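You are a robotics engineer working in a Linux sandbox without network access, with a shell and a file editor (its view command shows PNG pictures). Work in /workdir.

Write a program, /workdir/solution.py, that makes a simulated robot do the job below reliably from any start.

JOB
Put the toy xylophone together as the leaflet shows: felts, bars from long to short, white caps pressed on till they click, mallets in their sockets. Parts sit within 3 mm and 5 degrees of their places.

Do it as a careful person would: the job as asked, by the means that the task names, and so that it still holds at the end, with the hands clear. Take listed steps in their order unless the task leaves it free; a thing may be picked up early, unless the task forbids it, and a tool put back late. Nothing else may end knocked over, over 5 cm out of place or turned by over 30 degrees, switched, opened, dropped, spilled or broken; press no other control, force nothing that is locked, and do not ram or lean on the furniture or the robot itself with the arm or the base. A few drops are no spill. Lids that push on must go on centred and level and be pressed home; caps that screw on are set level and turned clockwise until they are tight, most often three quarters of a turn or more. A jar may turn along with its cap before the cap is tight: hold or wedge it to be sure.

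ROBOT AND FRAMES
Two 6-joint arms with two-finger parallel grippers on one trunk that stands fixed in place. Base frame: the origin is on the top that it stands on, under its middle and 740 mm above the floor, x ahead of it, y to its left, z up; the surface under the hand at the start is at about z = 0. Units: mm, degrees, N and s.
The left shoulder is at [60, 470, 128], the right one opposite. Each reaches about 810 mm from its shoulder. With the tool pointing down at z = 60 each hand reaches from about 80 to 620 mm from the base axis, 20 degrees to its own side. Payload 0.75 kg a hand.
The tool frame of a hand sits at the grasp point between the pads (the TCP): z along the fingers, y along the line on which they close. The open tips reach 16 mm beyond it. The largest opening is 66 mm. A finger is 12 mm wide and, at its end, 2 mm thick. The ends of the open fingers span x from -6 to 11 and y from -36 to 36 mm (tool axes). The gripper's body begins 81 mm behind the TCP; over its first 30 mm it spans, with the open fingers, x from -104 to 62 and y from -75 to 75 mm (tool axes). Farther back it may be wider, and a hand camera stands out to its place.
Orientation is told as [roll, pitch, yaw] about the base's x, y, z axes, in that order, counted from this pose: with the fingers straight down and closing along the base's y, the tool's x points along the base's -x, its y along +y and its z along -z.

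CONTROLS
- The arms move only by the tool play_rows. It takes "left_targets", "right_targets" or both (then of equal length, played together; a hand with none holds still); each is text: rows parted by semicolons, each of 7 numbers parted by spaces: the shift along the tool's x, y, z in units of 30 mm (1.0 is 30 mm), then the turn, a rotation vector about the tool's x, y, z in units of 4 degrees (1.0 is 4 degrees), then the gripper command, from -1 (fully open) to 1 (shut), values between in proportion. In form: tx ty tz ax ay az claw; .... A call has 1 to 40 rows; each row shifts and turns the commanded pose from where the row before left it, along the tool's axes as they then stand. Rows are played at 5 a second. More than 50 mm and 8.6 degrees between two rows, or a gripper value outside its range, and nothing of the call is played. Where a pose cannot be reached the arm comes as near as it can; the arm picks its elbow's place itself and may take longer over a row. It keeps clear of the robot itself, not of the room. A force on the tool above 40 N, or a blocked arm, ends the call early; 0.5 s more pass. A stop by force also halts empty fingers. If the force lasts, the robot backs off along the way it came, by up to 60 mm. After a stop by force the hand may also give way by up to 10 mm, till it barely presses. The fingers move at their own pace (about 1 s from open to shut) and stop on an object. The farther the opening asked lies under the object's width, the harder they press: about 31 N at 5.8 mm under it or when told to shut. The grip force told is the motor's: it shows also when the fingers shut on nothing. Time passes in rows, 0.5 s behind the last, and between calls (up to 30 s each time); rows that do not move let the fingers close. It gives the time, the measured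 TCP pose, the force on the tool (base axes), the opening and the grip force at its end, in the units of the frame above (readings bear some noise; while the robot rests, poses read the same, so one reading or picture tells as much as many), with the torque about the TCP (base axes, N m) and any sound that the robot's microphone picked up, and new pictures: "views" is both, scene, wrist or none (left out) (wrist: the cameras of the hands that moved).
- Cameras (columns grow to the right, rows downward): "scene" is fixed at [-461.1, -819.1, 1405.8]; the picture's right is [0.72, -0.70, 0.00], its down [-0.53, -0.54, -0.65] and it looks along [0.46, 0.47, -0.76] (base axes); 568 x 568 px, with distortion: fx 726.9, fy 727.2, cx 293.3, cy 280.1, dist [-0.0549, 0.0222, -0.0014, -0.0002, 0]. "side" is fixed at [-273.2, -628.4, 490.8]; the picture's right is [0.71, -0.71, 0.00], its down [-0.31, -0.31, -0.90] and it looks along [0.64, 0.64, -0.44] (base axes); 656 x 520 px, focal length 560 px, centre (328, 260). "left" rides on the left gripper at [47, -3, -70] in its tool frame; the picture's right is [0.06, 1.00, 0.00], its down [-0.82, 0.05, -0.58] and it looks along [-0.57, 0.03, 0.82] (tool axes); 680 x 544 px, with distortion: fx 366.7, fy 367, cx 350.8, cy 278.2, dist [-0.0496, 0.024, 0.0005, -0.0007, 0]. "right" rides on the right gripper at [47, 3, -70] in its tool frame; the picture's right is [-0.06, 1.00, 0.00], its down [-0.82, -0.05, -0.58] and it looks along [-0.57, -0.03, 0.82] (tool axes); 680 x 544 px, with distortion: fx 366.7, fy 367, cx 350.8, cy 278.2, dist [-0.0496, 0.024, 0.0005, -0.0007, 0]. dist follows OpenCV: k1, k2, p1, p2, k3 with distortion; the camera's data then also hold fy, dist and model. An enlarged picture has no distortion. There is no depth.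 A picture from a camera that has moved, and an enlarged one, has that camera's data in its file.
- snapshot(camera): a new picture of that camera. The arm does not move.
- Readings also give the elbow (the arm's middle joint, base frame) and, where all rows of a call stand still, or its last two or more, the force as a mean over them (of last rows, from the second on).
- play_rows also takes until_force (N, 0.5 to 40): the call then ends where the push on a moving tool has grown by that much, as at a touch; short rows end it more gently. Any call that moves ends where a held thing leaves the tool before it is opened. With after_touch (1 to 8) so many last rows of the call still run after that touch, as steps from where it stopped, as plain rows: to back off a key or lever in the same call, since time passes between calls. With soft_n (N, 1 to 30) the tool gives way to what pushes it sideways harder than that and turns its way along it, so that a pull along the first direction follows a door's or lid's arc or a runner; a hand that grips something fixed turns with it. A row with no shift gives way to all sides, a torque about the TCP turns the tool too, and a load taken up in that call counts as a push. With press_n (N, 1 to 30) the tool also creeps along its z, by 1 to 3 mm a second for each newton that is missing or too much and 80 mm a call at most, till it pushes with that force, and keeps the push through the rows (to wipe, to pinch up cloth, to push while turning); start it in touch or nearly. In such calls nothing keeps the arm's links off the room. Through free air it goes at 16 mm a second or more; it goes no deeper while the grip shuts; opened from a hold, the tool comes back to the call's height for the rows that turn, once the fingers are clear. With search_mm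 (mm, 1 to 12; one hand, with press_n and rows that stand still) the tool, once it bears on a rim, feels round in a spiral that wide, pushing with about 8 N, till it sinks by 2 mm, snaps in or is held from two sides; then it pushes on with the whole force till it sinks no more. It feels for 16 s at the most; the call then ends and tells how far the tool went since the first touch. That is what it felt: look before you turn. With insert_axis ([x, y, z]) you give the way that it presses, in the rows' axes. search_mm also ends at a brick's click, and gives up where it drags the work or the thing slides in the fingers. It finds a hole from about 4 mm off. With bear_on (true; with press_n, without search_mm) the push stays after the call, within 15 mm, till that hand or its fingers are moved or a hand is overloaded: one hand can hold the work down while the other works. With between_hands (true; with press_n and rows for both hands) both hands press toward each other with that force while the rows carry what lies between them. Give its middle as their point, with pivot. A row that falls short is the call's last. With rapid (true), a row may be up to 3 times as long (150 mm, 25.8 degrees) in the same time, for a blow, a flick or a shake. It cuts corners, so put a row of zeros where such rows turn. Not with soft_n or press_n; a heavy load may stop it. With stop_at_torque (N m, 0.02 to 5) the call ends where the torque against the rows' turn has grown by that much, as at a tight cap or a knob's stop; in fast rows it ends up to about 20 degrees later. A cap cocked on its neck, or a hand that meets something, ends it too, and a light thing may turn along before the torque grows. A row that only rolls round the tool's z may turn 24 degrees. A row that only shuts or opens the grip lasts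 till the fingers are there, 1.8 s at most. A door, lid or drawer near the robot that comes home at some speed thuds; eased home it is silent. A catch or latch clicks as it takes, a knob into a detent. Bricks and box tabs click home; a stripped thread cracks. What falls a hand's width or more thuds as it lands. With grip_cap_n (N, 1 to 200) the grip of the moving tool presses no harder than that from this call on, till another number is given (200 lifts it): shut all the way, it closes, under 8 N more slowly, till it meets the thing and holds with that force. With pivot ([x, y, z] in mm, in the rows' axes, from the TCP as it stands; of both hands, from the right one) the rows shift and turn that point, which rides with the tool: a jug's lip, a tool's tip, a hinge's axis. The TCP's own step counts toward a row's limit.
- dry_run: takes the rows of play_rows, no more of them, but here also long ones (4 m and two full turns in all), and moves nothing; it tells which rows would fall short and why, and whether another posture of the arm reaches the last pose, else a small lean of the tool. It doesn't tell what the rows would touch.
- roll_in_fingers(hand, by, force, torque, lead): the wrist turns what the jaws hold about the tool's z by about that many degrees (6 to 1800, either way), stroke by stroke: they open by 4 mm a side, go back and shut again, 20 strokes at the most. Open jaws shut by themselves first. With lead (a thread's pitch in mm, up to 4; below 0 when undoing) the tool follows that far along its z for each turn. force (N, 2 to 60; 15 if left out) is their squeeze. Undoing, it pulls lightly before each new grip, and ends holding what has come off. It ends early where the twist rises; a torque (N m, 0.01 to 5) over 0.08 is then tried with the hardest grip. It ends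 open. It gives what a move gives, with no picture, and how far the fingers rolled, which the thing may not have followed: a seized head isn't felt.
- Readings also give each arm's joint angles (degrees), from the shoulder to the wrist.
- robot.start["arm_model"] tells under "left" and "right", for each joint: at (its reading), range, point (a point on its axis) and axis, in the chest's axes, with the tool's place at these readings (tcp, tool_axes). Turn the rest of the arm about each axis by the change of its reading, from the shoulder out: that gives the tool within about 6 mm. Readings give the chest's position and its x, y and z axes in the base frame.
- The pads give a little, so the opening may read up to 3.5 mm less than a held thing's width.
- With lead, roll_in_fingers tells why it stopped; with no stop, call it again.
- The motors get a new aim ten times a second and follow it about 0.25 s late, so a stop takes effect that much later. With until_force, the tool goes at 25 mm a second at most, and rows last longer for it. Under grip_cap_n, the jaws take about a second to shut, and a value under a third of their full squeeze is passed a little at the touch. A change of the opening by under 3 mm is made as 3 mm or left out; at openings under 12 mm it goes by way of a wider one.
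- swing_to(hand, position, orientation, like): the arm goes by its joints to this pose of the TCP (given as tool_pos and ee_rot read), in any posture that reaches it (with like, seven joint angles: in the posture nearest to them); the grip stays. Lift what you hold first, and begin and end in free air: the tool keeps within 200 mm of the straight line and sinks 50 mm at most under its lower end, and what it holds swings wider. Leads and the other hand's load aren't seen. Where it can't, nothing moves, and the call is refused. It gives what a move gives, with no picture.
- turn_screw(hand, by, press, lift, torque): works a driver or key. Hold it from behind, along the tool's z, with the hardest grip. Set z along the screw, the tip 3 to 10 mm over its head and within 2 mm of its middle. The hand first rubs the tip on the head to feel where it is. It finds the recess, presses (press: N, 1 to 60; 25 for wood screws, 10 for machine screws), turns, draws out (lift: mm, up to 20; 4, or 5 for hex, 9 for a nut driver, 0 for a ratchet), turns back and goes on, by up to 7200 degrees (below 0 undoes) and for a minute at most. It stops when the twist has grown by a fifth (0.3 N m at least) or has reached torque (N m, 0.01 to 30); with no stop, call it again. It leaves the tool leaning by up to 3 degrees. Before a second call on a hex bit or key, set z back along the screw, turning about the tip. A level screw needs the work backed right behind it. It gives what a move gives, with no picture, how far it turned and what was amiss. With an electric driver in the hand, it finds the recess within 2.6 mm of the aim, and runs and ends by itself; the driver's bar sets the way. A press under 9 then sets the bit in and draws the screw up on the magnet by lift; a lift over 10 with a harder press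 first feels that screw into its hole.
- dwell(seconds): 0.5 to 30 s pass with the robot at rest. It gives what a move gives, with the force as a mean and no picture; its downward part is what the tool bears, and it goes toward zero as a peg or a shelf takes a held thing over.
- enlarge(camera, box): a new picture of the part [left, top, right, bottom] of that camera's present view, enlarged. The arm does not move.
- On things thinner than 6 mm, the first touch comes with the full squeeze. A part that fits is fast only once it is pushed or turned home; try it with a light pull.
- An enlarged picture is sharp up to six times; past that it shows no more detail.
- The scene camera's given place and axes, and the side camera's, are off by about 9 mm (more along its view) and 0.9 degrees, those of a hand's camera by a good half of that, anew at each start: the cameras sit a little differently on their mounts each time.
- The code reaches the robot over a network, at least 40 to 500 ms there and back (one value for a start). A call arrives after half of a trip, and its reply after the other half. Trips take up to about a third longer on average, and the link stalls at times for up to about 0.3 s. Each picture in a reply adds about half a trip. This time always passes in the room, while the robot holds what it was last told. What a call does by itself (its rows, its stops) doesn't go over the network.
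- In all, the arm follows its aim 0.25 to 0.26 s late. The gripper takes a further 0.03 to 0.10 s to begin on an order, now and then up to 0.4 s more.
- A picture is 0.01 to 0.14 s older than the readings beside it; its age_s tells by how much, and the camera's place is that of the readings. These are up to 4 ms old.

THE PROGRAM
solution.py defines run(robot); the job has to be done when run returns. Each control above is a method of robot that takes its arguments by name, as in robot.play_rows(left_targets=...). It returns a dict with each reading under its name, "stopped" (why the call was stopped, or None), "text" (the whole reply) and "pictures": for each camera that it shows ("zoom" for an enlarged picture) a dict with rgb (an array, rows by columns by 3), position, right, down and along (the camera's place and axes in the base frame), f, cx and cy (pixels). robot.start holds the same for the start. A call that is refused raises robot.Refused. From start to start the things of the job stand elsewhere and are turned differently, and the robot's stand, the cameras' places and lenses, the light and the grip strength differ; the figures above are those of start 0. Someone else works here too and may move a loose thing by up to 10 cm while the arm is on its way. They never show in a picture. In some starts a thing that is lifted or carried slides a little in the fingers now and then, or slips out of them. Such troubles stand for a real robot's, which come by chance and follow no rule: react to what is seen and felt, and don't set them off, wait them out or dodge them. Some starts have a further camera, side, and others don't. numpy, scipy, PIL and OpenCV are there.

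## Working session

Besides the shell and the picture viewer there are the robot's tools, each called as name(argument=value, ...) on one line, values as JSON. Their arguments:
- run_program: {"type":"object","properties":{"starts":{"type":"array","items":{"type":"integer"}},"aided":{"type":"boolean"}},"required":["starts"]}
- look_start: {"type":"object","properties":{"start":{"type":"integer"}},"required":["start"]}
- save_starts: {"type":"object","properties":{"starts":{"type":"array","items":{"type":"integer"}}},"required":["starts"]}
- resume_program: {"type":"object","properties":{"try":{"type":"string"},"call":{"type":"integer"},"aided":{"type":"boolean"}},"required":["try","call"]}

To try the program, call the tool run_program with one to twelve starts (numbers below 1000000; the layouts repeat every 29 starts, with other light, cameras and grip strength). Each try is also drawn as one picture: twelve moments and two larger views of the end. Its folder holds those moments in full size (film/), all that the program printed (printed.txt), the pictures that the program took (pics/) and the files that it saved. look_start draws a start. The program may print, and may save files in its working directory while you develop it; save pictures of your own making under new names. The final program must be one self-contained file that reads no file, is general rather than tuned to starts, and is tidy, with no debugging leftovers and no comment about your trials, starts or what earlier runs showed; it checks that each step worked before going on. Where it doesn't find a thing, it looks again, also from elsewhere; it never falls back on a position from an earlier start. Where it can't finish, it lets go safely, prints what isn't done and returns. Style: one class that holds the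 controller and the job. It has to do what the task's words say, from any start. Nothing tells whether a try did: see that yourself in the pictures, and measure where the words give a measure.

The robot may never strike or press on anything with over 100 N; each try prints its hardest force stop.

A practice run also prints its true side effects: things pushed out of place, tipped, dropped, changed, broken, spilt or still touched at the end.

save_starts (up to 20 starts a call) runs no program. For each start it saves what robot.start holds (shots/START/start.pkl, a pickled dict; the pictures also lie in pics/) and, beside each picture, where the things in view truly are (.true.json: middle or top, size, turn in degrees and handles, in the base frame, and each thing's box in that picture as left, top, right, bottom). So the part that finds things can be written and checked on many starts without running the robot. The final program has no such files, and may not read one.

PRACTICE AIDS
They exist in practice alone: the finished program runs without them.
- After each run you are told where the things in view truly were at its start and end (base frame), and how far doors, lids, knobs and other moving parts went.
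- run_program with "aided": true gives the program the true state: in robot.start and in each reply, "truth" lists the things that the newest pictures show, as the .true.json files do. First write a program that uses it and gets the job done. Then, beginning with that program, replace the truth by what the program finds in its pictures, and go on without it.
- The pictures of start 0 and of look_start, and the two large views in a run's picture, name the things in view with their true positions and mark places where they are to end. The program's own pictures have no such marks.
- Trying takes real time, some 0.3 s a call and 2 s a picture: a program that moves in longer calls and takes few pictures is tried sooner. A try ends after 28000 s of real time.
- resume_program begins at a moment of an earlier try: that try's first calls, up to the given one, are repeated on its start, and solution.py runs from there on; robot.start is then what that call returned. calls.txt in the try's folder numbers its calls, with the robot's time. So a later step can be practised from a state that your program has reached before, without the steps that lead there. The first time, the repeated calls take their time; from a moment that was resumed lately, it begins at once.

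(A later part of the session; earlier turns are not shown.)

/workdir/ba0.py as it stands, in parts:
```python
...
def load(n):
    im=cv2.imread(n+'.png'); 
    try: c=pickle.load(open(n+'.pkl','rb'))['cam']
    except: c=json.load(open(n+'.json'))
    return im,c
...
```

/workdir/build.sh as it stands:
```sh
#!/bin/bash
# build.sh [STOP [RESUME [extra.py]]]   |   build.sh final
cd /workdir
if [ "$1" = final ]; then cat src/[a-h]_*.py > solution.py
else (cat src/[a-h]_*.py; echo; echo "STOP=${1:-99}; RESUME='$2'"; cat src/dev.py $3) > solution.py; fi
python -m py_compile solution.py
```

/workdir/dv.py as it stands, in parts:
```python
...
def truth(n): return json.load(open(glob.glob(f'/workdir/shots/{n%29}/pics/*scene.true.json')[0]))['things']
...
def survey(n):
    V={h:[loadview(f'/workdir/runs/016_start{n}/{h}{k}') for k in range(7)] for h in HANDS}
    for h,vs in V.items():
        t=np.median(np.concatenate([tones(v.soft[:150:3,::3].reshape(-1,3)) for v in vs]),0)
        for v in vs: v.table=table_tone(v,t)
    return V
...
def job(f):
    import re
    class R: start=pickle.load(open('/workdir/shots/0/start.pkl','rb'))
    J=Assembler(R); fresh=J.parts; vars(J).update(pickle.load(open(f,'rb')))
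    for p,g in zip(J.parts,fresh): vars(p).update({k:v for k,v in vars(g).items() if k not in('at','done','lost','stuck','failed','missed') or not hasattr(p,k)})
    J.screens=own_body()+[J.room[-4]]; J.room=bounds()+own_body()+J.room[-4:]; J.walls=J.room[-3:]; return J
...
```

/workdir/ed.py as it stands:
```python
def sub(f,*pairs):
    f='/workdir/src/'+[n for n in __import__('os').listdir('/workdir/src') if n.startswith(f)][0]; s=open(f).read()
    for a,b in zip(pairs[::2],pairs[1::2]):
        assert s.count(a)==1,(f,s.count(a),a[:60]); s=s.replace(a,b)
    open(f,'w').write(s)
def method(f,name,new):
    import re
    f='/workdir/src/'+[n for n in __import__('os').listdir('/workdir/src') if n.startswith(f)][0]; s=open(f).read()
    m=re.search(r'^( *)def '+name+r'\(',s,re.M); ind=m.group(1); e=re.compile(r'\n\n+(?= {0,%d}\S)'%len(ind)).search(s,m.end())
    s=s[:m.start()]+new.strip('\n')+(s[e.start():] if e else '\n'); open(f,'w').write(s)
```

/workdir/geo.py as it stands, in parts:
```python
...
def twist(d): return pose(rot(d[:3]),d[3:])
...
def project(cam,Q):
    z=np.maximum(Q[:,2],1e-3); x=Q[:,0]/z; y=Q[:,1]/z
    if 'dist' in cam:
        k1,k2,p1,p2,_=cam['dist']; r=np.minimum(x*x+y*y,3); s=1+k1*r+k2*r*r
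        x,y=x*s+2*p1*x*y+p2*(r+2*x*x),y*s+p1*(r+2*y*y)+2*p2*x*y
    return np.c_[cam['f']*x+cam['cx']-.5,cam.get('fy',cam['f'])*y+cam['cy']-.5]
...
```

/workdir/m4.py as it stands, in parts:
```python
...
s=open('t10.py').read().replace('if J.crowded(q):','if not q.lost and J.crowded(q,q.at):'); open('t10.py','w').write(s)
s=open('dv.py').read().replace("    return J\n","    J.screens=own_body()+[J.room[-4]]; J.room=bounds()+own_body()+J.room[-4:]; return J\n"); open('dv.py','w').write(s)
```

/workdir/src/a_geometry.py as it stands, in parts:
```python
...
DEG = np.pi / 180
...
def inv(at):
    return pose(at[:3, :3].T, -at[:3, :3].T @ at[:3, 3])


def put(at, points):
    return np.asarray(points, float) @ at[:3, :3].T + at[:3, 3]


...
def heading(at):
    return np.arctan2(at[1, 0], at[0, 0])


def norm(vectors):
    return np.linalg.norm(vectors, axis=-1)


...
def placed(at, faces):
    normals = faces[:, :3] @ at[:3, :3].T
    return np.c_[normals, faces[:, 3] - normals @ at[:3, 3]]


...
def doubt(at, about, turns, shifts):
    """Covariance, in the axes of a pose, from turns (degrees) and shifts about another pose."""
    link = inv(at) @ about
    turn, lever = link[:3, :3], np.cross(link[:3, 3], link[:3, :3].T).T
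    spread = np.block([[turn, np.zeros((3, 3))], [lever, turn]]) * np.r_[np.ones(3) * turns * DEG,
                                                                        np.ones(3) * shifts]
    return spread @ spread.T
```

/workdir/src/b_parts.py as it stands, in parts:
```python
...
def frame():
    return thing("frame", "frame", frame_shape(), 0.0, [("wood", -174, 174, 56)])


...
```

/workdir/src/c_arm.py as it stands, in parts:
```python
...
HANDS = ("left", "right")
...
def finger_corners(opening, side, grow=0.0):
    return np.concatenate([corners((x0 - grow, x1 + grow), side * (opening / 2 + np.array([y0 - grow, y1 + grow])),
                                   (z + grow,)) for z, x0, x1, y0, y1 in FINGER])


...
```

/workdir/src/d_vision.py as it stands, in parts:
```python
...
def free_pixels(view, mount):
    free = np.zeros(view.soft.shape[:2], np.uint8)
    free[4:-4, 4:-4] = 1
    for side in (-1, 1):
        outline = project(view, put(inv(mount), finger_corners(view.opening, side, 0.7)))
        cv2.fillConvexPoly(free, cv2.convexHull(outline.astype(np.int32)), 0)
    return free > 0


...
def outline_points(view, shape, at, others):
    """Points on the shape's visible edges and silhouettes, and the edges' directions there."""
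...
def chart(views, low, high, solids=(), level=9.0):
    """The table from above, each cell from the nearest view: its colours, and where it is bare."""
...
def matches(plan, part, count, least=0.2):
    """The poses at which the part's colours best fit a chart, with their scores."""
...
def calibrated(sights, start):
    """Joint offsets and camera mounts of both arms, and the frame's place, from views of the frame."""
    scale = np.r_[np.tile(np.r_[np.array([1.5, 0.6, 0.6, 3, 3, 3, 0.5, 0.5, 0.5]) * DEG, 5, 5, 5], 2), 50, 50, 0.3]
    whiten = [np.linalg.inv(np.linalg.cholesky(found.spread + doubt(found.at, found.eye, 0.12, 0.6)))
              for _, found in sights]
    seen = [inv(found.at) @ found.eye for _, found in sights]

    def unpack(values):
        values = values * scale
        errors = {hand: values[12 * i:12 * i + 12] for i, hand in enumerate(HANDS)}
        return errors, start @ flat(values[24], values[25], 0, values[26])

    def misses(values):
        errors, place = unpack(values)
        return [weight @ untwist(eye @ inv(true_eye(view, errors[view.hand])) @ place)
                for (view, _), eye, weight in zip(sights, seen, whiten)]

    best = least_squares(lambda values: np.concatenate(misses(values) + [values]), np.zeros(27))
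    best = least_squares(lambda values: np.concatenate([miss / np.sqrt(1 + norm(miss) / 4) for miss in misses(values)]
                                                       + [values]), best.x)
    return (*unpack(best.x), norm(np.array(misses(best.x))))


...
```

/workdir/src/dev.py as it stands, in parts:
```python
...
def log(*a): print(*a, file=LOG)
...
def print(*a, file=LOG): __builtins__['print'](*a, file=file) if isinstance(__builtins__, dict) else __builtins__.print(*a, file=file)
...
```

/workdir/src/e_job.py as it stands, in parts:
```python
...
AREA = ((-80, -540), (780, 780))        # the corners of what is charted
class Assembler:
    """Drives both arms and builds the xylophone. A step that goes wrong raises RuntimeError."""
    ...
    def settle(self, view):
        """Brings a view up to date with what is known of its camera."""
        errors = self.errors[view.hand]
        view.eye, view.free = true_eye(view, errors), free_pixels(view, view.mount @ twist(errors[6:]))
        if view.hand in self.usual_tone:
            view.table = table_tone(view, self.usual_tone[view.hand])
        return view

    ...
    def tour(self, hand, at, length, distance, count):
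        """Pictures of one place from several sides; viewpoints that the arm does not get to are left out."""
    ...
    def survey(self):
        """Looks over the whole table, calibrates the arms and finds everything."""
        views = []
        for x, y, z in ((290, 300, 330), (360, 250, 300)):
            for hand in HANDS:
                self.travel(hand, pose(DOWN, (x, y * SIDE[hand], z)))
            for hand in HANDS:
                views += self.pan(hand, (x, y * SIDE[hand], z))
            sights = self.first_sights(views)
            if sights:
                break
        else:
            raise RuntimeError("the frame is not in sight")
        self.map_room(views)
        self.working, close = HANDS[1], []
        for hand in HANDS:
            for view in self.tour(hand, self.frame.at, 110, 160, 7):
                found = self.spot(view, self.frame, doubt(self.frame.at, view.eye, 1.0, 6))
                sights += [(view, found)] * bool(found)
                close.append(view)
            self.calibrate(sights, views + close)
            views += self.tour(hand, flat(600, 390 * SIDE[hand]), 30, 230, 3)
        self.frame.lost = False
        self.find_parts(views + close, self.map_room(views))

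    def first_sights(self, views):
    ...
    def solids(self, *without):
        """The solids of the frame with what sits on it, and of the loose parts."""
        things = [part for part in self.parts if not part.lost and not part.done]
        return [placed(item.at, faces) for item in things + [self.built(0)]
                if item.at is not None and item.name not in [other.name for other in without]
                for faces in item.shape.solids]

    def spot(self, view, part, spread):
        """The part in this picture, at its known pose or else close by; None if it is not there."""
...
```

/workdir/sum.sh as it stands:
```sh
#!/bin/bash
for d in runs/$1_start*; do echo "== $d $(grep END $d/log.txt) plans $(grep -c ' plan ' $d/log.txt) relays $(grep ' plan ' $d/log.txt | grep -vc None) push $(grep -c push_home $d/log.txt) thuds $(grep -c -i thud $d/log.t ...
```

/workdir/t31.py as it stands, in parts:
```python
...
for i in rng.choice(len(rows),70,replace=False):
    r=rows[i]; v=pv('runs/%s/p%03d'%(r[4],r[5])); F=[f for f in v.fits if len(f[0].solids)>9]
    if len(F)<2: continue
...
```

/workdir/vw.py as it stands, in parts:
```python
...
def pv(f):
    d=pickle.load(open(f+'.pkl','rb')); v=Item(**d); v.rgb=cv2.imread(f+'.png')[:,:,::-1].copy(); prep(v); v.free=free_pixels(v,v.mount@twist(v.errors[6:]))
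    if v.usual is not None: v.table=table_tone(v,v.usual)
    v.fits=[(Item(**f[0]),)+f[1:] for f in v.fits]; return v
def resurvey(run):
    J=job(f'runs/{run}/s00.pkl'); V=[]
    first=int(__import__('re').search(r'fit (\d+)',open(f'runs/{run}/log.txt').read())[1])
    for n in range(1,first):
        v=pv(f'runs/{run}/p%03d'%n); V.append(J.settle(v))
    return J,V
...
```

run_program(starts=[87,88,90,99,103,107])

```text
start 87: the program ran to its end; ended at 1033 s after 1038 calls; force stops 0; side effects: none; picture: runs/037_start87/film.png
truly, at the start (base frame, mm): xylophone frame middle [334.0, 22.0, 28.0], turned -83.0 degrees; felt strip middle [456.0, -10.0, 13.0], turned -90.0 degrees; felt strip middle [504.0, -10.0, 13.0], turned -90.0 degrees; red xylophone bar middle [301.0, -369.0, 5.0], turned 51.0 degrees; orange xylophone bar middle [313.0, 328.0, 5.0], turned 82.0 degrees; yellow xylophone bar middle [409.0, -302.0, 5.0], turned -87.0 degrees; green xylophone bar middle [163.0, 35.0, 5.0], turned 62.0 degrees; teal xylophone bar middle [434.0, 335.0, 5.0], turned -77.0 degrees; blue xylophone bar middle [93.0, -251.0, 5.0], turned -92.0 degrees; purple xylophone bar middle [86.0, 216.0, 5.0], turned 12.0 degrees; pink xylophone bar middle [162.0, -167.0, 5.0], turned 98.0 degrees; wooden mallet middle [500.0, -326.0, 15.0], turned -175.0 degrees; wooden mallet middle [544.0, -322.0, 15.0], turned 5.0 degrees; pin cap middle [563.0, 234.0, 7.0], turned -103.0 degrees; pin cap middle [256.0, 295.0, 7.0], turned -41.0 degrees; pin cap middle [193.0, 179.0, 7.0], turned 136.0 degrees
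truly, at the end (base frame, mm): xylophone frame middle [334.0, 22.0, 28.0], turned -83.0 degrees; felt strip middle [293.0, 32.0, 33.0], turned -79.0 degrees; felt strip middle [373.0, 42.0, 33.0], turned -86.0 degrees; red xylophone bar middle [315.0, 167.0, 40.0], turned -173.0 degrees; orange xylophone bar middle [320.0, 130.0, 40.0], turned 7.0 degrees; yellow xylophone bar middle [325.0, 93.0, 40.0], turned -173.0 degrees; green xylophone bar middle [329.0, 54.0, 40.0], turned 7.0 degrees; teal xylophone bar middle [335.0, 17.0, 40.0], turned -173.0 degrees; blue xylophone bar middle [338.0, -20.0, 40.0], turned -173.0 degrees; purple xylophone bar middle [344.0, -58.0, 40.0], turned 7.0 degrees; pink xylophone bar middle [349.0, -96.0, 40.0], turned -172.0 degrees; wooden mallet middle [330.0, -138.0, 89.0], turned 88.0 degrees; wooden mallet middle [378.0, -132.0, 89.0], turned 120.0 degrees; pin cap middle [302.0, -26.0, 53.0], turned -109.0 degrees; pin cap middle [281.0, 87.0, 53.0], turned 162.0 degrees; pin cap middle [316.0, -100.0, 53.0], turned 84.0 degrees
done 20

start 88: the program ran to its end; ended at 1267 s after 1099 calls; force stops 0; side effects: none; picture: runs/037_start88/film.png
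truly, at the start (base frame, mm): xylophone frame middle [343.0, 26.0, 28.0], turned -94.0 degrees; felt strip middle [459.0, 27.0, 13.0], turned -89.0 degrees; felt strip middle [507.0, 27.0, 13.0], turned -89.0 degrees; red xylophone bar middle [631.0, -299.0, 5.0], turned -47.0 degrees; orange xylophone bar middle [589.0, 480.0, 5.0], turned -117.0 degrees; yellow xylophone bar middle [159.0, -27.0, 5.0], turned -98.0 degrees; green xylophone bar middle [224.0, 313.0, 5.0], turned 160.0 degrees; teal xylophone bar middle [314.0, 483.0, 5.0], turned -39.0 degrees; blue xylophone bar middle [106.0, -258.0, 5.0], turned -119.0 degrees; purple xylophone bar middle [165.0, 112.0, 5.0], turned -172.0 degrees; pink xylophone bar middle [300.0, -326.0, 5.0], turned 86.0 degrees; wooden mallet middle [468.0, -241.0, 15.0], turned 180.0 degrees; wooden mallet middle [512.0, -241.0, 15.0], turned 0.0 degrees; pin cap middle [400.0, 480.0, 7.0], turned -128.0 degrees; pin cap middle [446.0, 202.0, 7.0], turned 172.0 degrees; pin cap middle [223.0, 187.0, 7.0], turned -65.0 degrees
truly, at the end (base frame, mm): xylophone frame middle [343.0, 25.0, 28.0], turned -94.0 degrees; felt strip middle [305.0, 42.0, 33.0], turned -90.0 degrees; felt strip middle [384.0, 36.0, 33.0], turned -97.0 degrees; red xylophone bar middle [353.0, 171.0, 40.0], turned -3.0 degrees; orange xylophone bar middle [351.0, 134.0, 40.0], turned -4.0 degrees; yellow xylophone bar middle [348.0, 96.0, 40.0], turned -3.0 degrees; green xylophone bar middle [345.0, 58.0, 40.0], turned -3.0 degrees; teal xylophone bar middle [342.0, 20.0, 40.0], turned 176.0 degrees; blue xylophone bar middle [340.0, -17.0, 40.0], turned -3.0 degrees; purple xylophone bar middle [338.0, -55.0, 40.0], turned 176.0 degrees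; pink xylophone bar middle [335.0, -94.0, 40.0], turned 176.0 degrees; wooden mallet middle [309.0, -132.0, 89.0], turned 78.0 degrees; wooden mallet middle [357.0, -134.0, 89.0], turned 109.0 degrees; pin cap middle [305.0, 175.0, 53.0], turned -28.0 degrees; pin cap middle [303.0, -53.0, 53.0], turned 20.0 degrees; pin cap middle [303.0, -91.0, 53.0], turned -144.0 degrees
done 20

start 90: the program ran to its end; ended at 1249 s after 1113 calls; force stops 0; side effects: none; picture: runs/037_start90/film.png
truly, at the start (base frame, mm): xylophone frame middle [319.0, 23.0, 28.0], turned -89.0 degrees; felt strip middle [428.0, 64.0, 13.0], turned -89.0 degrees; felt strip middle [476.0, 66.0, 13.0], turned -89.0 degrees; red xylophone bar middle [313.0, -275.0, 5.0], turned -68.0 degrees; orange xylophone bar middle [366.0, 315.0, 5.0], turned -81.0 degrees; yellow xylophone bar middle [408.0, -266.0, 5.0], turned -93.0 degrees; green xylophone bar middle [512.0, 443.0, 5.0], turned 171.0 degrees; teal xylophone bar middle [221.0, 402.0, 5.0], turned 48.0 degrees; blue xylophone bar middle [176.0, -239.0, 5.0], turned 69.0 degrees; purple xylophone bar middle [174.0, -71.0, 5.0], turned -140.0 degrees; pink xylophone bar middle [436.0, -390.0, 5.0], turned -177.0 degrees; wooden mallet middle [468.0, -241.0, 15.0], turned 180.0 degrees; wooden mallet middle [512.0, -241.0, 15.0], turned 0.0 degrees; pin cap middle [512.0, 330.0, 7.0], turned 109.0 degrees; pin cap middle [302.0, 419.0, 7.0], turned -78.0 degrees; pin cap middle [83.0, 282.0, 7.0], turned 54.0 degrees
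truly, at the end (base frame, mm): xylophone frame middle [319.0, 24.0, 28.0], turned -89.0 degrees; felt strip middle [278.0, 38.0, 33.0], turned -85.0 degrees; felt strip middle [360.0, 38.0, 33.0], turned -92.0 degrees; red xylophone bar middle [317.0, 172.0, 40.0], turned -179.0 degrees; orange xylophone bar middle [317.0, 134.0, 40.0], turned 1.0 degrees; yellow xylophone bar middle [318.0, 95.0, 40.0], turned -179.0 degrees; green xylophone bar middle [317.0, 57.0, 40.0], turned -179.0 degrees; teal xylophone bar middle [319.0, 20.0, 40.0], turned -179.0 degrees; blue xylophone bar middle [319.0, -19.0, 40.0], turned -179.0 degrees; purple xylophone bar middle [321.0, -57.0, 40.0], turned -179.0 degrees; pink xylophone bar middle [322.0, -95.0, 40.0], turned -179.0 degrees; wooden mallet middle [298.0, -132.0, 89.0], turned 66.0 degrees; wooden mallet middle [346.0, -134.0, 89.0], turned 116.0 degrees; pin cap middle [277.0, 57.0, 53.0], turned -129.0 degrees; pin cap middle [271.0, 132.0, 53.0], turned 87.0 degrees; pin cap middle [282.0, -19.0, 53.0], turned -96.0 degrees
done 20

start 99: the program ran to its end; ended at 1223 s after 1062 calls; force stops 0; side effects: none; picture: runs/037_start99/film.png
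truly, at the start (base frame, mm): xylophone frame middle [312.0, 40.0, 28.0], turned -79.0 degrees; felt strip middle [455.0, 51.0, 13.0], turned -93.0 degrees; felt strip middle [503.0, 48.0, 13.0], turned -93.0 degrees; red xylophone bar middle [72.0, -145.0, 5.0], turned 70.0 degrees; orange xylophone bar middle [329.0, 339.0, 5.0], turned -65.0 degrees; yellow xylophone bar middle [412.0, -245.0, 5.0], turned -91.0 degrees; green xylophone bar middle [108.0, 245.0, 5.0], turned 27.0 degrees; teal xylophone bar middle [591.0, 453.0, 5.0], turned 140.0 degrees; blue xylophone bar middle [165.0, -311.0, 5.0], turned -21.0 degrees; purple xylophone bar middle [355.0, 489.0, 5.0], turned -148.0 degrees; pink xylophone bar middle [250.0, -226.0, 5.0], turned -7.0 degrees; wooden mallet middle [462.0, -244.0, 15.0], turned -176.0 degrees; wooden mallet middle [507.0, -241.0, 15.0], turned 4.0 degrees; pin cap middle [74.0, 341.0, 7.0], turned -147.0 degrees; pin cap middle [642.0, 274.0, 7.0], turned -63.0 degrees; pin cap middle [459.0, 371.0, 7.0], turned 55.0 degrees
truly, at the end (base frame, mm): xylophone frame middle [312.0, 39.0, 28.0], turned -79.0 degrees; felt strip middle [270.0, 45.0, 33.0], turned -76.0 degrees; felt strip middle [350.0, 60.0, 33.0], turned -83.0 degrees; red xylophone bar middle [286.0, 183.0, 40.0], turned 11.0 degrees; orange xylophone bar middle [293.0, 146.0, 40.0], turned 11.0 degrees; yellow xylophone bar middle [299.0, 110.0, 40.0], turned -169.0 degrees; green xylophone bar middle [306.0, 72.0, 40.0], turned 10.0 degrees; teal xylophone bar middle [313.0, 35.0, 40.0], turned -169.0 degrees; blue xylophone bar middle [320.0, -3.0, 40.0], turned -169.0 degrees; purple xylophone bar middle [327.0, -41.0, 40.0], turned -170.0 degrees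; pink xylophone bar middle [334.0, -78.0, 40.0], turned -170.0 degrees; wooden mallet middle [318.0, -121.0, 89.0], turned 76.0 degrees; wooden mallet middle [365.0, -112.0, 89.0], turned 123.0 degrees; pin cap middle [274.0, 27.0, 53.0], turned 119.0 degrees; pin cap middle [293.0, -47.0, 53.0], turned -56.0 degrees; pin cap middle [256.0, 101.0, 53.0], turned 158.0 degrees
done 20

start 103: the program ran to its end; ended at 1138 s after 1080 calls; force stops 0; side effects: none; picture: runs/037_start103/film.png
truly, at the start (base frame, mm): xylophone frame middle [330.0, 138.0, 28.0], turned -90.0 degrees; felt strip middle [456.0, 140.0, 13.0], turned -90.0 degrees; felt strip middle [504.0, 140.0, 13.0], turned -90.0 degrees; red xylophone bar middle [118.0, 72.0, 5.0], turned 177.0 degrees; orange xylophone bar middle [381.0, 419.0, 5.0], turned -88.0 degrees; yellow xylophone bar middle [406.0, -144.0, 5.0], turned -91.0 degrees; green xylophone bar middle [210.0, 494.0, 5.0], turned -45.0 degrees; teal xylophone bar middle [399.0, 602.0, 5.0], turned -81.0 degrees; blue xylophone bar middle [102.0, -93.0, 5.0], turned -24.0 degrees; purple xylophone bar middle [122.0, 175.0, 5.0], turned -6.0 degrees; pink xylophone bar middle [284.0, -137.0, 5.0], turned -99.0 degrees; wooden mallet middle [467.0, -154.0, 15.0], turned 175.0 degrees; wooden mallet middle [511.0, -157.0, 15.0], turned -5.0 degrees; pin cap middle [559.0, 397.0, 7.0], turned 75.0 degrees; pin cap middle [436.0, 363.0, 7.0], turned -46.0 degrees; pin cap middle [426.0, 312.0, 7.0], turned -3.0 degrees
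truly, at the end (base frame, mm): xylophone frame middle [330.0, 138.0, 28.0], turned -90.0 degrees; felt strip middle [291.0, 151.0, 33.0], turned -87.0 degrees; felt strip middle [372.0, 152.0, 33.0], turned -93.0 degrees; red xylophone bar middle [330.0, 284.0, 40.0], turned 180.0 degrees; orange xylophone bar middle [330.0, 247.0, 40.0], turned -180.0 degrees; yellow xylophone bar middle [330.0, 209.0, 40.0], turned 1.0 degrees; green xylophone bar middle [330.0, 171.0, 40.0], turned 180.0 degrees; teal xylophone bar middle [330.0, 133.0, 40.0], turned 1.0 degrees; blue xylophone bar middle [330.0, 95.0, 40.0], turned -1.0 degrees; purple xylophone bar middle [330.0, 57.0, 40.0], turned -180.0 degrees; pink xylophone bar middle [329.0, 19.0, 40.0], turned -179.0 degrees; wooden mallet middle [307.0, -21.0, 89.0], turned 78.0 degrees; wooden mallet middle [354.0, -21.0, 89.0], turned 115.0 degrees; pin cap middle [286.0, 209.0, 53.0], turned -152.0 degrees; pin cap middle [289.0, 171.0, 53.0], turned -46.0 degrees; pin cap middle [295.0, 57.0, 53.0], turned 25.0 degrees
done 20

start 107: the program ran to its end; ended at 1194 s after 713 calls; force stops 0; side effects: none; picture: runs/037_start107/film.png
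truly, at the start (base frame, mm): xylophone frame middle [259.0, 24.0, 28.0], turned -90.0 degrees; felt strip middle [370.0, 58.0, 13.0], turned -88.0 degrees; felt strip middle [417.0, 60.0, 13.0], turned -88.0 degrees; red xylophone bar middle [305.0, -284.0, 5.0], turned -80.0 degrees; orange xylophone bar middle [312.0, 410.0, 5.0], turned 86.0 degrees; yellow xylophone bar middle [363.0, -310.0, 5.0], turned -89.0 degrees; green xylophone bar middle [106.0, 198.0, 5.0], turned -88.0 degrees; teal xylophone bar middle [372.0, 236.0, 5.0], turned 178.0 degrees; blue xylophone bar middle [198.0, -368.0, 5.0], turned 131.0 degrees; purple xylophone bar middle [251.0, 331.0, 5.0], turned -84.0 degrees; pink xylophone bar middle [48.0, -193.0, 5.0], turned 125.0 degrees; wooden mallet middle [418.0, -333.0, 15.0], turned 177.0 degrees; wooden mallet middle [462.0, -335.0, 15.0], turned -3.0 degrees; pin cap middle [466.0, 177.0, 7.0], turned -84.0 degrees; pin cap middle [202.0, 393.0, 7.0], turned -121.0 degrees; pin cap middle [445.0, 420.0, 7.0], turned -20.0 degrees
truly, at the end (base frame, mm): xylophone frame middle [259.0, 24.0, 28.0], turned -90.0 degrees; felt strip middle [218.0, 37.0, 33.0], turned -86.0 degrees; felt strip middle [300.0, 37.0, 33.0], turned -93.0 degrees; red xylophone bar middle [305.0, -284.0, 5.0], turned -80.0 degrees; orange xylophone bar middle [312.0, 410.0, 5.0], turned 86.0 degrees; yellow xylophone bar middle [363.0, -310.0, 5.0], turned -89.0 degrees; green xylophone bar middle [106.0, 198.0, 5.0], turned -88.0 degrees; teal xylophone bar middle [372.0, 236.0, 5.0], turned 178.0 degrees; blue xylophone bar middle [198.0, -368.0, 5.0], turned 131.0 degrees; purple xylophone bar middle [251.0, 331.0, 5.0], turned -84.0 degrees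; pink xylophone bar middle [48.0, -193.0, 5.0], turned 125.0 degrees; wooden mallet middle [418.0, -333.0, 15.0], turned 177.0 degrees; wooden mallet middle [462.0, -335.0, 15.0], turned -3.0 degrees; pin cap middle [466.0, 177.0, 7.0], turned -84.0 degrees; pin cap middle [202.0, 393.0, 7.0], turned -121.0 degrees; pin cap middle [445.0, 420.0, 7.0], turned -20.0 degrees
done 2
```

```bash
cd /workdir && ./sum.sh 037
```

```text
== runs/037_start103 END call 1080 done 20 plans 23 relays 1 push 0 thuds 0
  pick_out felt 2 [45, 46, 47, 48] True (([506. , 134.7,  12.1]), ([ 0., -0.,  1.]))
== runs/037_start107 END call 713 done 2 plans 12 relays 8 push 0 thuds 0
TROUBLE red bar call 200 pic 43 it is not where it was
  pick_out red bar [44, 45, 46, 47] False (([ 306., -282.,    5.]), ([0., 0., 1.]))
  pick_out red bar [48, 49, 50, 51] True (([ 305.2, -281.4,    4.5]), ([ 0., -0.,  1.]))
TROUBLE red bar call 247 pic 52 it is not where it was
  pick_out red bar [53, 54, 55, 56] False (([ 305.2, -281.4,    4.5]), ([ 0., -0.,  1.]))
  pick_out red bar [57, 58, 59, 60] True (([ 305.1, -279.7,    7.4]), ([ 0. , -0.1,  1. ]))
TROUBLE red bar call 288 pic 61 it is not where it was
  pick_out red bar [62, 63, 64, 65] False (([ 305.1, -279.7,    7.4]), ([ 0. , -0.1,  1. ]))
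== runs/037_start87 END call 1038 done 20 plans 23 relays 1 push 0 thuds 0
== runs/037_start88 END call 1099 done 20 plans 22 relays 1 push 0 thuds 0
  pick_out felt 2 [42, 43, 44, 45] True (([513.3,  31.1,  13.2]), ([-0.,  0.,  1.]))
== runs/037_start90 END call 1113 done 20 plans 24 relays 2 push 1 thuds 0
TROUBLE orange bar call 289 pic 51 the fingers did not close on it
== runs/037_start99 END call 1062 done 20 plans 22 relays 1 push 0 thuds 0
```

```bash
cd /workdir && grep -E "fit (43|52) " runs/037_start107/log.txt | cut -c1-120 | head -8; grep -B22 "TROUBLE orange" runs/037_start90/log.txt | cut -c1-150; python vw.py 0.8 3 037_start107:43 037_start107:45 037_start107:49
```

```text
   fit 43 part  3 share 0.00 n 0 d [0. 0. 0.] [0. 0. 0.] sd [0.4 0.4 3.  6.  6.  1. ]
   fit 43 part  4 share 0.00 n 0 d [0. 0. 0.] [0. 0. 0.] sd [0.4 0.4 3.  6.  6.  1. ]
   fit 43 part  3 share 0.00 n 0 d [0. 0. 0.] [0. 0. 0.] sd [0.4 0.4 3.  6.  6.  1. ]
   fit 43 part  3 share 0.00 n 0 d [0. 0. 0.] [0. 0. 0.] sd [0.4 0.4 3.  6.  6.  1. ]
   fit 52 part  3 share 0.00 n 0 d [0. 0. 0.] [0. 0. 0.] sd [0.4 0.4 3.  6.  6.  1. ]
   fit 52 part  4 share 0.00 n 0 d [0. 0. 0.] [0. 0. 0.] sd [0.4 0.4 3.  6.  6.  1. ]
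   fit 52 part  3 share 0.00 n 0 d [0. 0. 0.] [0. 0. 0.] sd [0.4 0.4 3.  6.  6.  1. ]
   fit 52 part  3 share 0.00 n 0 d [0. 0. 0.] [0. 0. 0.] sd [0.4 0.4 3.  6.  6.  1. ]
   glide left [315.1 171.2  54.4] entry 20 end 0.2 miss [-0.1 -0.4] ang [-0.11 -0.02 -0.22] q [-47.5  16.8  98.   -4.8  70.9 -45.4]
      z  [41.2 34.6 28.7 25.5 24.4 21.9 20.  17.9 15.8 13.7 11.3  7.9  3.3  0.8  0.2]
      lag [-1.7 -2.3 -2.5 -2.3 -1.3 -1.8 -1.7 -1.8 -1.9 -2.  -1.8 -1.6 -1.9 -1.8 -1.5]
      xy [0.5 0.4 0.2 0.4 0.6 0.9 0.5 0.5 0.6 0.3 0.7 0.3 0.5 0.1 0.3]
      Fz [3.5 2.6 4.4 3.5 3.6 3.9 4.3 3.7 4.1 4.  4.  3.2 3.9 3.2 3. ]
   270 play_rows w 32.7 F [-0.7, 0.8, 3.4] [315.  171.8  53.4]
   274 play_rows w 65.7 F [5.8, -5.7, -1.9] [315.8 171.7 129.5]
   fit 49 frame 3 share 0.74 n 524 d [-0.1 -0.   0.1] [ 0.5  0.2 -0.3] sd [0.12 0.13 0.05 0.1  0.09 0.28]
   fit 49 frame 1 share 0.75 n 389 d [-0.  -0.1 -0.1] [ 0.1 -0.2  0.2] sd [0.12 0.13 0.05 0.1  0.1  0.3 ]
   fit 49 part  3 share 0.84 n 319 d [ 0.2 -0.   0. ] [0.5 0.4 0.2] sd [1.38 0.49 0.07 0.16 0.12 0.53]
  check red bar True False
PART 3 orange bar call 275 t 359.9 06:59:24
  plan orange bar left cost 3.7 lean 0 at [364. 318.   5.] stop None
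   fit 50 part  3 share 0.86 n 311 d [ 0.  -0.1  0.3] [-1.3  1.7 -0.2] sd [0.4  0.32 0.09 0.16 0.07 0.48]
   278 play_rows w 35.6 F [8.7, -4.6, 0.6] [364.6 316.4 115.4]
   fit 51 part  3 share 0.85 n 307 d [-0.  -0.  -0.1] [-0.5 -0.2 -0.6] sd [0.39 0.23 0.06 0.11 0.05 0.29]
   glide left [363.2 313.4  19.5] entry 0 end -0.8 miss [-0.3 -0.3] ang [0.   0.01 0.06] q [ -28.9   10.2  119.6    2.7   49.1 -127.4]
      z  [23.1 17.6 11.6  6.8  3.8  1.6  0.6 -0.8]
      lag [-1.2 -0.7 -0.8 -0.9 -1.2 -1.4 -0.8 -1.2]
      xy [0.3 0.4 0.5 0.3 0.2 0.4 0.4 0.3]
      Fz [4.4 4.4 4.3 3.8 4.2 4.1 3.9 4.4]
   289 play_rows w 0.0 F [1.6, -1.4, 4.2] [362.8 313.1  18.3]
TROUBLE orange bar call 289 pic 51 the fingers did not close on it
```

View /workdir/v/m.png

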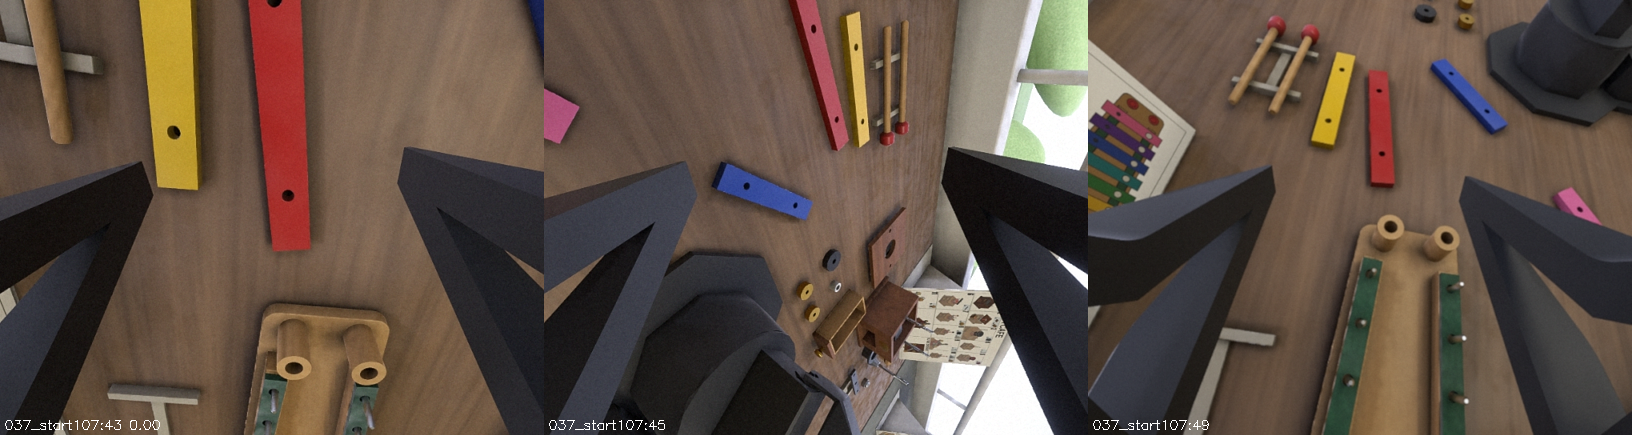

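```bash
cd /workdir && grep -E "^survey" runs/037_start107/log.txt | sed 's/array//g'; python - <<'E'
from vw import *
J=job('runs/037_start107/s02.pkl'); v=pv('runs/037_start107/p043'); p=J.parts[2]
print(v.eye[:3,3], len(outline_points(v,p.shape,p.at,[])[0]), len(outline_points(v,p.shape,p.at,J.solids(p))[0]))
for q in J.parts:
    if q is not p and q.at is not None: 
        n=len(outline_points(v,p.shape,p.at,[placed(q.at,f) for f in q.shape.solids])[0])
        if n<200: print(q.name,n,q.at[:3,3],heading(q.at)/DEG,q.lost)
J,V=resurvey('037_start107')
plan=chart(V[:14]+V[21:24]+V[31:34],*AREA,J.screens)
for q in J.parts[2:10]: print(q.name,[(m.at[:2,3],round(float(m.score),2)) for m in matches(plan,q,3,.05)])
E
```

```text
survey [('felt 1', '', ([368.,  60.])), ('felt 2', '', ([418.,  62.])), ('red bar', '', ([ 306., -282.])), ('orange bar', '', ([308., 414.])), ('yellow bar', '', ([ 362., -300.])), ('green bar', '', ([104., 198.])), ('teal bar', '', ([370., 238.])), ('blue bar', '', ([ 198., -364.])), ('purple bar', '', ([248., 332.])), ('pink bar', '', ([  50., -192.])), ('cap 1', '', ([442., 422.])), ('cap 2', '', ([198., 394.])), ('cap 3', '', ([574., 364.])), ('cap 4', '', ([440., 290.])), ('cap 5', '', ([576., 280.])), ('cap 6', '', ([488., 268.])), ('cap 7', '', ([464., 178.])), ('cap 8', '', ([86., 26.])), ('mallet 1', '', ([ 420., -326.])), ('mallet 2', '', ([ 464., -328.]))] 632.0 574.0
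[ 302.97 -292.54  171.56] 0 0
felt 1 0 [216.4   38.54  31.55] -86.22055849761296 False
felt 2 0 [298.39  39.14  31.94] 87.14403292808815 False
orange bar 0 [308. 414.   5.] 87.0 False
yellow bar 0 [ 362. -300.    5.] 93.0 False
green bar 0 [104. 198.   5.] 93.0 False
teal bar 0 [370. 238.   5.] 177.0 False
blue bar 0 [ 198. -364.    5.] 132.0 False
purple bar 0 [248. 332.   5.] 96.0 False
pink bar 0 [  50. -192.    5.] 123.0 False
cap 1 0 [442. 422.   7.] 0.0 False
cap 2 0 [198. 394.   7.] 0.0 False
cap 3 0 [574. 364.   7.] 0.0 False
cap 4 0 [440. 290.   7.] 0.0 False
cap 5 0 [576. 280.   7.] 0.0 False
cap 6 0 [488. 268.   7.] 0.0 False
cap 7 0 [464. 178.   7.] 0.0 False
cap 8 0 [86. 26.  7.] 0.0 False
mallet 1 0 [ 420. -326.   15.] -93.00000000000003 False
mallet 2 0 [ 464. -328.   15.] -93.00000000000003 False
red bar [(array([ 306., -282.]), 0.9), (array([ 358., -378.]), 0.22), (array([ 486., -424.]), 0.19)]
orange bar [(array([308., 414.]), 0.95), (array([276., -90.]), 0.25), (array([ 234., -110.]), 0.24)]
yellow bar [(array([ 362., -300.]), 0.86), (array([ 376., -216.]), 0.22), (array([ 380., -300.]), 0.18)]
green bar [(array([104., 198.]), 0.89), (array([420., -14.]), 0.44), (array([372., -16.]), 0.4)]
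teal bar [(array([370., 238.]), 0.95), (array([438., 252.]), 0.22), (array([288., 222.]), 0.19)]
blue bar [(array([ 198., -364.]), 0.87), (array([ 218., -360.]), 0.23), (array([ 168., -306.]), 0.21)]
purple bar [(array([248., 332.]), 0.98), (array([272., 276.]), 0.19), (array([266., 342.]), 0.19)]
pink bar [(array([  50., -192.]), 0.74), (array([  70., -190.]), 0.24), (array([   6., -164.]), 0.21)]
```

```bash
cd /workdir && grep -E "^calib" runs/037_start107/log.txt; python - <<'E'
from vw import *
for r,n in (('037_start107',43),('037_start107',49),('037_start90',50)):
    v=pv('runs/%s/p%03d'%(r,n)); print(v.hand,v.free.mean(),v.dist,v.opening)
    mount=v.mount@twist(v.errors[6:]); print(mount[:3,3])
    for side in (-1,1):
        P=put(inv(mount),finger_corners(v.opening,side,.7)); print(np.c_[P,project(v,P)][-4:])
E
```

```text
calib 4 4 [258.5  23.4] -88.98 [-0.1 -0.  -0.1  0.3  1.4 -2.6  0.4 -0.  -0.1  0.2 -0.1 -4.1] [ 0.6  0.7  0.6  1.3 -1.3  1.1  0.1 -0.   0.   0.  -3.6  8.6]
calib 11 11 [258.7  26.1] -89.35 [ 0.4  0.1 -0.2  0.5  1.4 -1.7  0.4  0.  -0.  -0.7  0.7 -6.4] [ 0.9  0.7  0.6  1.4 -1.3  1.8  0.1 -0.   0.   0.5 -2.8  9.2]
calib 15 15 [256.8  25.4] -89.60 [ 0.2  0.1 -0.1  0.5  1.4 -1.7  0.4  0.  -0.  -0.7  0.7 -6.4] [-0.3  0.2 -0.3  1.4  0.5  1.  -0.  -0.3 -0.2  2.8 -1.1 20.6]
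right 0.0 [-0.05  0.02  0.   -0.    0.  ] 66.1
[ 36.62   4.53 -52.7 ]
[[  -36.31    57.25    32.36   -90.9    973.32]
 [  -62.66    58.34    33.39  -387.81   965.32]
 [  -39.31    13.55     1.83 -8373.51  3286.33]
 [  -65.67    14.64     2.86 -8951.6   2353.2 ]]
[[ 3.43e+01  5.43e+01  2.96e+01  8.03e+02  9.97e+02]
 [ 6.06e+01  5.32e+01  2.86e+01  1.18e+03  1.01e+03]
 [ 3.13e+01  1.06e+01 -9.43e-01 -3.68e+08 -1.25e+08]
 [ 5.76e+01  9.53e+00 -1.98e+00 -1.48e+09 -2.45e+08]]
left 0.6583477508650519 [-0.05  0.02  0.   -0.    0.  ] 65.8
[ 50.12  -2.81 -75.21]
[[ -37.12   52.33   55.56  110.22  616.16]
 [ -63.47   50.93   54.65  -80.61  623.73]
 [ -33.76    8.48   25.27 -137.55  400.52]
 [ -60.11    7.08   24.36 -619.36  392.5 ]]
[[  33.14   56.05   57.96  554.56  624.24]
 [  59.49   57.44   58.86  718.59  634.5 ]
 [  36.5    12.2    27.67  829.83  438.63]
 [  62.84   13.59   28.57 1208.22  464.15]]
left 0.6632947664359862 [-0.05  0.02  0.   -0.    0.  ] 65.7
[ 50.68  -6.92 -72.41]
[[ -32.88   53.98   54.43  133.18  634.1 ]
 [ -59.23   52.51   53.66  -58.34  640.18]
 [ -29.56   10.43   23.69 -102.53  437.86]
 [ -55.9     8.97   22.92 -608.29  432.01]]
[[  37.28   57.88   56.48  586.99  646.35]
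 [  63.63   59.35   57.25  762.57  663.54]
 [  40.6    14.34   25.74  955.47  492.41]
 [  66.95   15.81   26.51 1335.09  511.18]]
```

```bash
cd /workdir && python - <<'E'
import glob,re,numpy as np
np.set_printoptions(precision=2,suppress=True,linewidth=160)
R={}
for f in sorted(glob.glob('runs/0[23]*/log.txt')):
    L=[l for l in open(f) if l.startswith('calib')]
    if len(L)>=3:
        a=[np.array(x.split(),float) for x in re.findall(r'\[([^\]]*)\]',L[2])[1:]]
        if all(len(x)==12 for x in a): R[f.split('start')[1]]=(a,[int(l.split()[2]) for l in L[:3]])
A=np.array([x for a,_ in R.values() for x in a]); print(len(A)); print(A.mean(0)); print(A.std(0)); print(A.min(0)); print(A.max(0)); print(np.sort(A[:,11]))
print([(k[:-8],n) for k,(_,n) in R.items() if n[2]-n[1]<7 or n[1]-n[0]<7])
E
```

```text
86
[-0.07  0.04 -0.04  0.56  0.07  0.02  0.05 -0.03 -0.02 -0.36  0.02 -0.72]
[0.82 0.33 0.34 2.12 1.2  2.54 0.31 0.27 0.19 2.81 3.02 6.77]
[ -2.   -0.9  -0.8  -4.1  -2.5  -5.6  -0.7  -0.6  -0.5  -6.6  -7.2 -12.4]
[ 1.6  0.6  0.9  5.   3.   5.8  0.7  0.6  0.4  6.5  6.6 20.6]
[-12.4 -11.8 -11.7 -11.4 -11.3 -10.4  -9.1  -9.   -9.   -8.9  -8.8  -8.7  -8.5  -7.5  -7.4  -7.4  -7.3  -7.   -6.5  -6.5  -6.4  -6.1  -5.9  -5.7  -5.4  -5.3
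  -5.2  -4.8  -4.7  -4.7  -4.6  -4.3  -4.3  -3.8  -3.6  -3.3  -3.1  -2.9  -2.7  -2.6  -2.5  -2.4  -2.3  -1.9  -1.3  -1.1  -0.8  -0.8  -0.2   0.7   1.2   2.
   2.1   2.1   2.4   3.    3.    3.1   3.1   3.1   3.8   3.8   3.8   4.5   4.7   4.8   4.8   5.8   5.9   6.    6.1   6.7   6.7   7.    7.7   7.9   8.    8.
   8.5   9.    9.3   9.4  10.1  10.7  11.6  20.6]
[('26', [5, 9, 16]), ('48', [3, 6, 13]), ('103', [5, 12, 16]), ('107', [4, 11, 15])]
```

```bash
cd /workdir && python - <<'E'
from ed import *
sub('d_','''        outline = project(view, put(inv(mount), finger_corners(view.opening, side, 0.7)))
        cv2.fillConvexPoly(free, cv2.convexHull(outline.astype(np.int32)), 0)''','''        finger = put(inv(mount), finger_corners(view.opening, side, 0.7))
        finger[:, 2] = finger[:, 2].clip(8)
        cv2.fillConvexPoly(free, cv2.convexHull(project(view, finger).astype(np.int32)), 0)''',
'* DEG, 5, 5, 5], 2)','* DEG, 4, 4, 8], 2)')
sub('e_','''        self.working, close = HANDS[1], []
        for hand in HANDS:
            for view in self.tour(hand, self.frame.at, 110, 160, 7):
                found = self.spot(view, self.frame, doubt(self.frame.at, view.eye, 1.0, 6))
                sights += [(view, found)] * bool(found)
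                close.append(view)
            self.calibrate(sights, views + close)
''','''        self.working, close = HANDS[1], []
        for hand in HANDS:
            unmatched = self.tour(hand, self.frame.at, 110, 160, 7)
            close += unmatched
            for _ in range(2):
                tried = [(view, self.spot(view, self.frame, doubt(self.frame.at, view.eye, 1.0, (6, 6, 9))))
                         for view in unmatched]
                sights += [(view, found) for view, found in tried if found]
                unmatched = [view for view, found in tried if not found]
                self.calibrate(sights, views + close)
''')
E
cat > t32.py <<'E'
from vw import *
class R: start=pickle.load(open('/workdir/shots/0/start.pkl','rb'))
class Re(Assembler):
    n=0
    def travel(s,*a): pass
    def look(s,hand):
        s.n+=1; v=pv(f'runs/{s.run}/p%03d'%s.n); assert v.hand==hand,(s.n,hand); return s.settle(v)
    def calibrate(s,sights,views):
        n=len(sights); Assembler.calibrate(s,sights,views); print(' ',n,len(sights),s.frame.at[:2,3],'%.2f'%(heading(s.frame.at)/DEG),*[np.r_[e[:9]/DEG,e[9:]].round(1) for e in s.errors.values()])
np.set_printoptions(precision=1,linewidth=250)
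for run in sys.argv[1:]:
    J=Re(R); J.run=run; t=time.time(); print(run); J.survey(); T=truth(int(run.split('start')[1]))
    E=[min(norm(np.array(t['centre'][:2])-p.at[:2,3]) for t in T if p.name.split()[0] in t['name']) for p in J.parts[:10] if not p.lost]
    print('  lost',[p.name for p in J.parts if p.lost],'err',np.array(E),'%.0fs'%(time.time()-t))
E
python t32.py 037_start107 037_start103
```

```text
037_start107
  4 4 [258.8  25. ] -89.20 [ 0.2  0.  -0.   0.4  1.3 -2.1  0.4 -0.1 -0.1  0.3  0.  -5. ] [ 0.1  0.4  0.4  1.3 -0.8  0.9  0.  -0.   0.   0.1 -1.8 13.8]
  11 11 [258.8  26.2] -89.34 [ 0.4  0.1 -0.2  0.5  1.4 -1.7  0.4  0.  -0.  -0.7  0.7 -6.5] [ 0.3  0.4  0.4  1.3 -0.8  1.2  0.  -0.   0.   0.2 -1.5 14.2]
  11 11 [258.8  26.2] -89.34 [ 0.4  0.1 -0.2  0.5  1.4 -1.7  0.4  0.  -0.  -0.7  0.7 -6.5] [ 0.3  0.4  0.4  1.3 -0.8  1.2  0.  -0.   0.   0.2 -1.5 14.2]
  17 17 [256.9  25.7] -89.61 [ 0.2  0.1 -0.1  0.5  1.4 -1.7  0.4  0.  -0.  -0.6  0.7 -6.5] [-0.3  0.2 -0.2  1.4  0.5  1.  -0.1 -0.2 -0.2  2.4 -1.4 21.1]
  18 18 [256.9  25.8] -89.60 [ 0.2  0.1 -0.1  0.5  1.4 -1.7  0.4  0.  -0.  -0.6  0.7 -6.5] [-0.3  0.2 -0.3  1.3  0.5  1.  -0.1 -0.2 -0.1  2.3 -1.5 21.1]
  lost [] err [2.8 3.6 2.2 5.7 2.2 2.8 2.8 2.  3.2 1. ] 43s
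037_start103
  5 5 [328.7 132.9] -90.79 [ 0.1 -0.2 -0.2 -3.  -0.3 -0.3 -0.  -0.1 -0.  -4.2 -0.4 -8.8] [-0. -0. -0.  0. -0.  0. -0. -0.  0. -0.  0. -0.]
  12 12 [326.3 130.6] -91.20 [ 0.  -0.2 -0.  -3.2 -0.4  0.   0.  -0.1  0.  -4.6  0.3 -8.9] [-0.  0.  0. -0.  0. -0. -0. -0. -0.  0. -0. -0.]
  12 12 [326.3 130.6] -91.20 [ 0.  -0.2 -0.  -3.2 -0.4  0.   0.  -0.1  0.  -4.6  0.3 -8.9] [-0.  0.  0. -0.  0. -0. -0. -0. -0.  0. -0. -0.]
  16 16 [330.4 133.9] -90.48 [ 0.7 -0.2 -0.  -3.2 -0.4 -0.   0.  -0.1  0.  -4.6  0.3 -8.9] [ 1.   0.3 -0.  -4.1  0.5 -2.1  0.5  0.  -0.1 -1.  -5.6 -3.4]
  19 19 [330.6 133.9] -90.42 [ 0.7 -0.2 -0.  -3.2 -0.4 -0.   0.1 -0.1  0.  -4.6  0.3 -8.9] [ 1.2  0.1  0.1 -4.6  0.5 -2.   0.5  0.2  0.1 -1.  -6.6 -2.4]
  lost ['felt 2'] err [4.5 2.8 3.2 5.4 4.5 5.  3.  3.6 3. ] 49s
```

```bash
cd /workdir && ./build.sh
```

```text
(no output)
```

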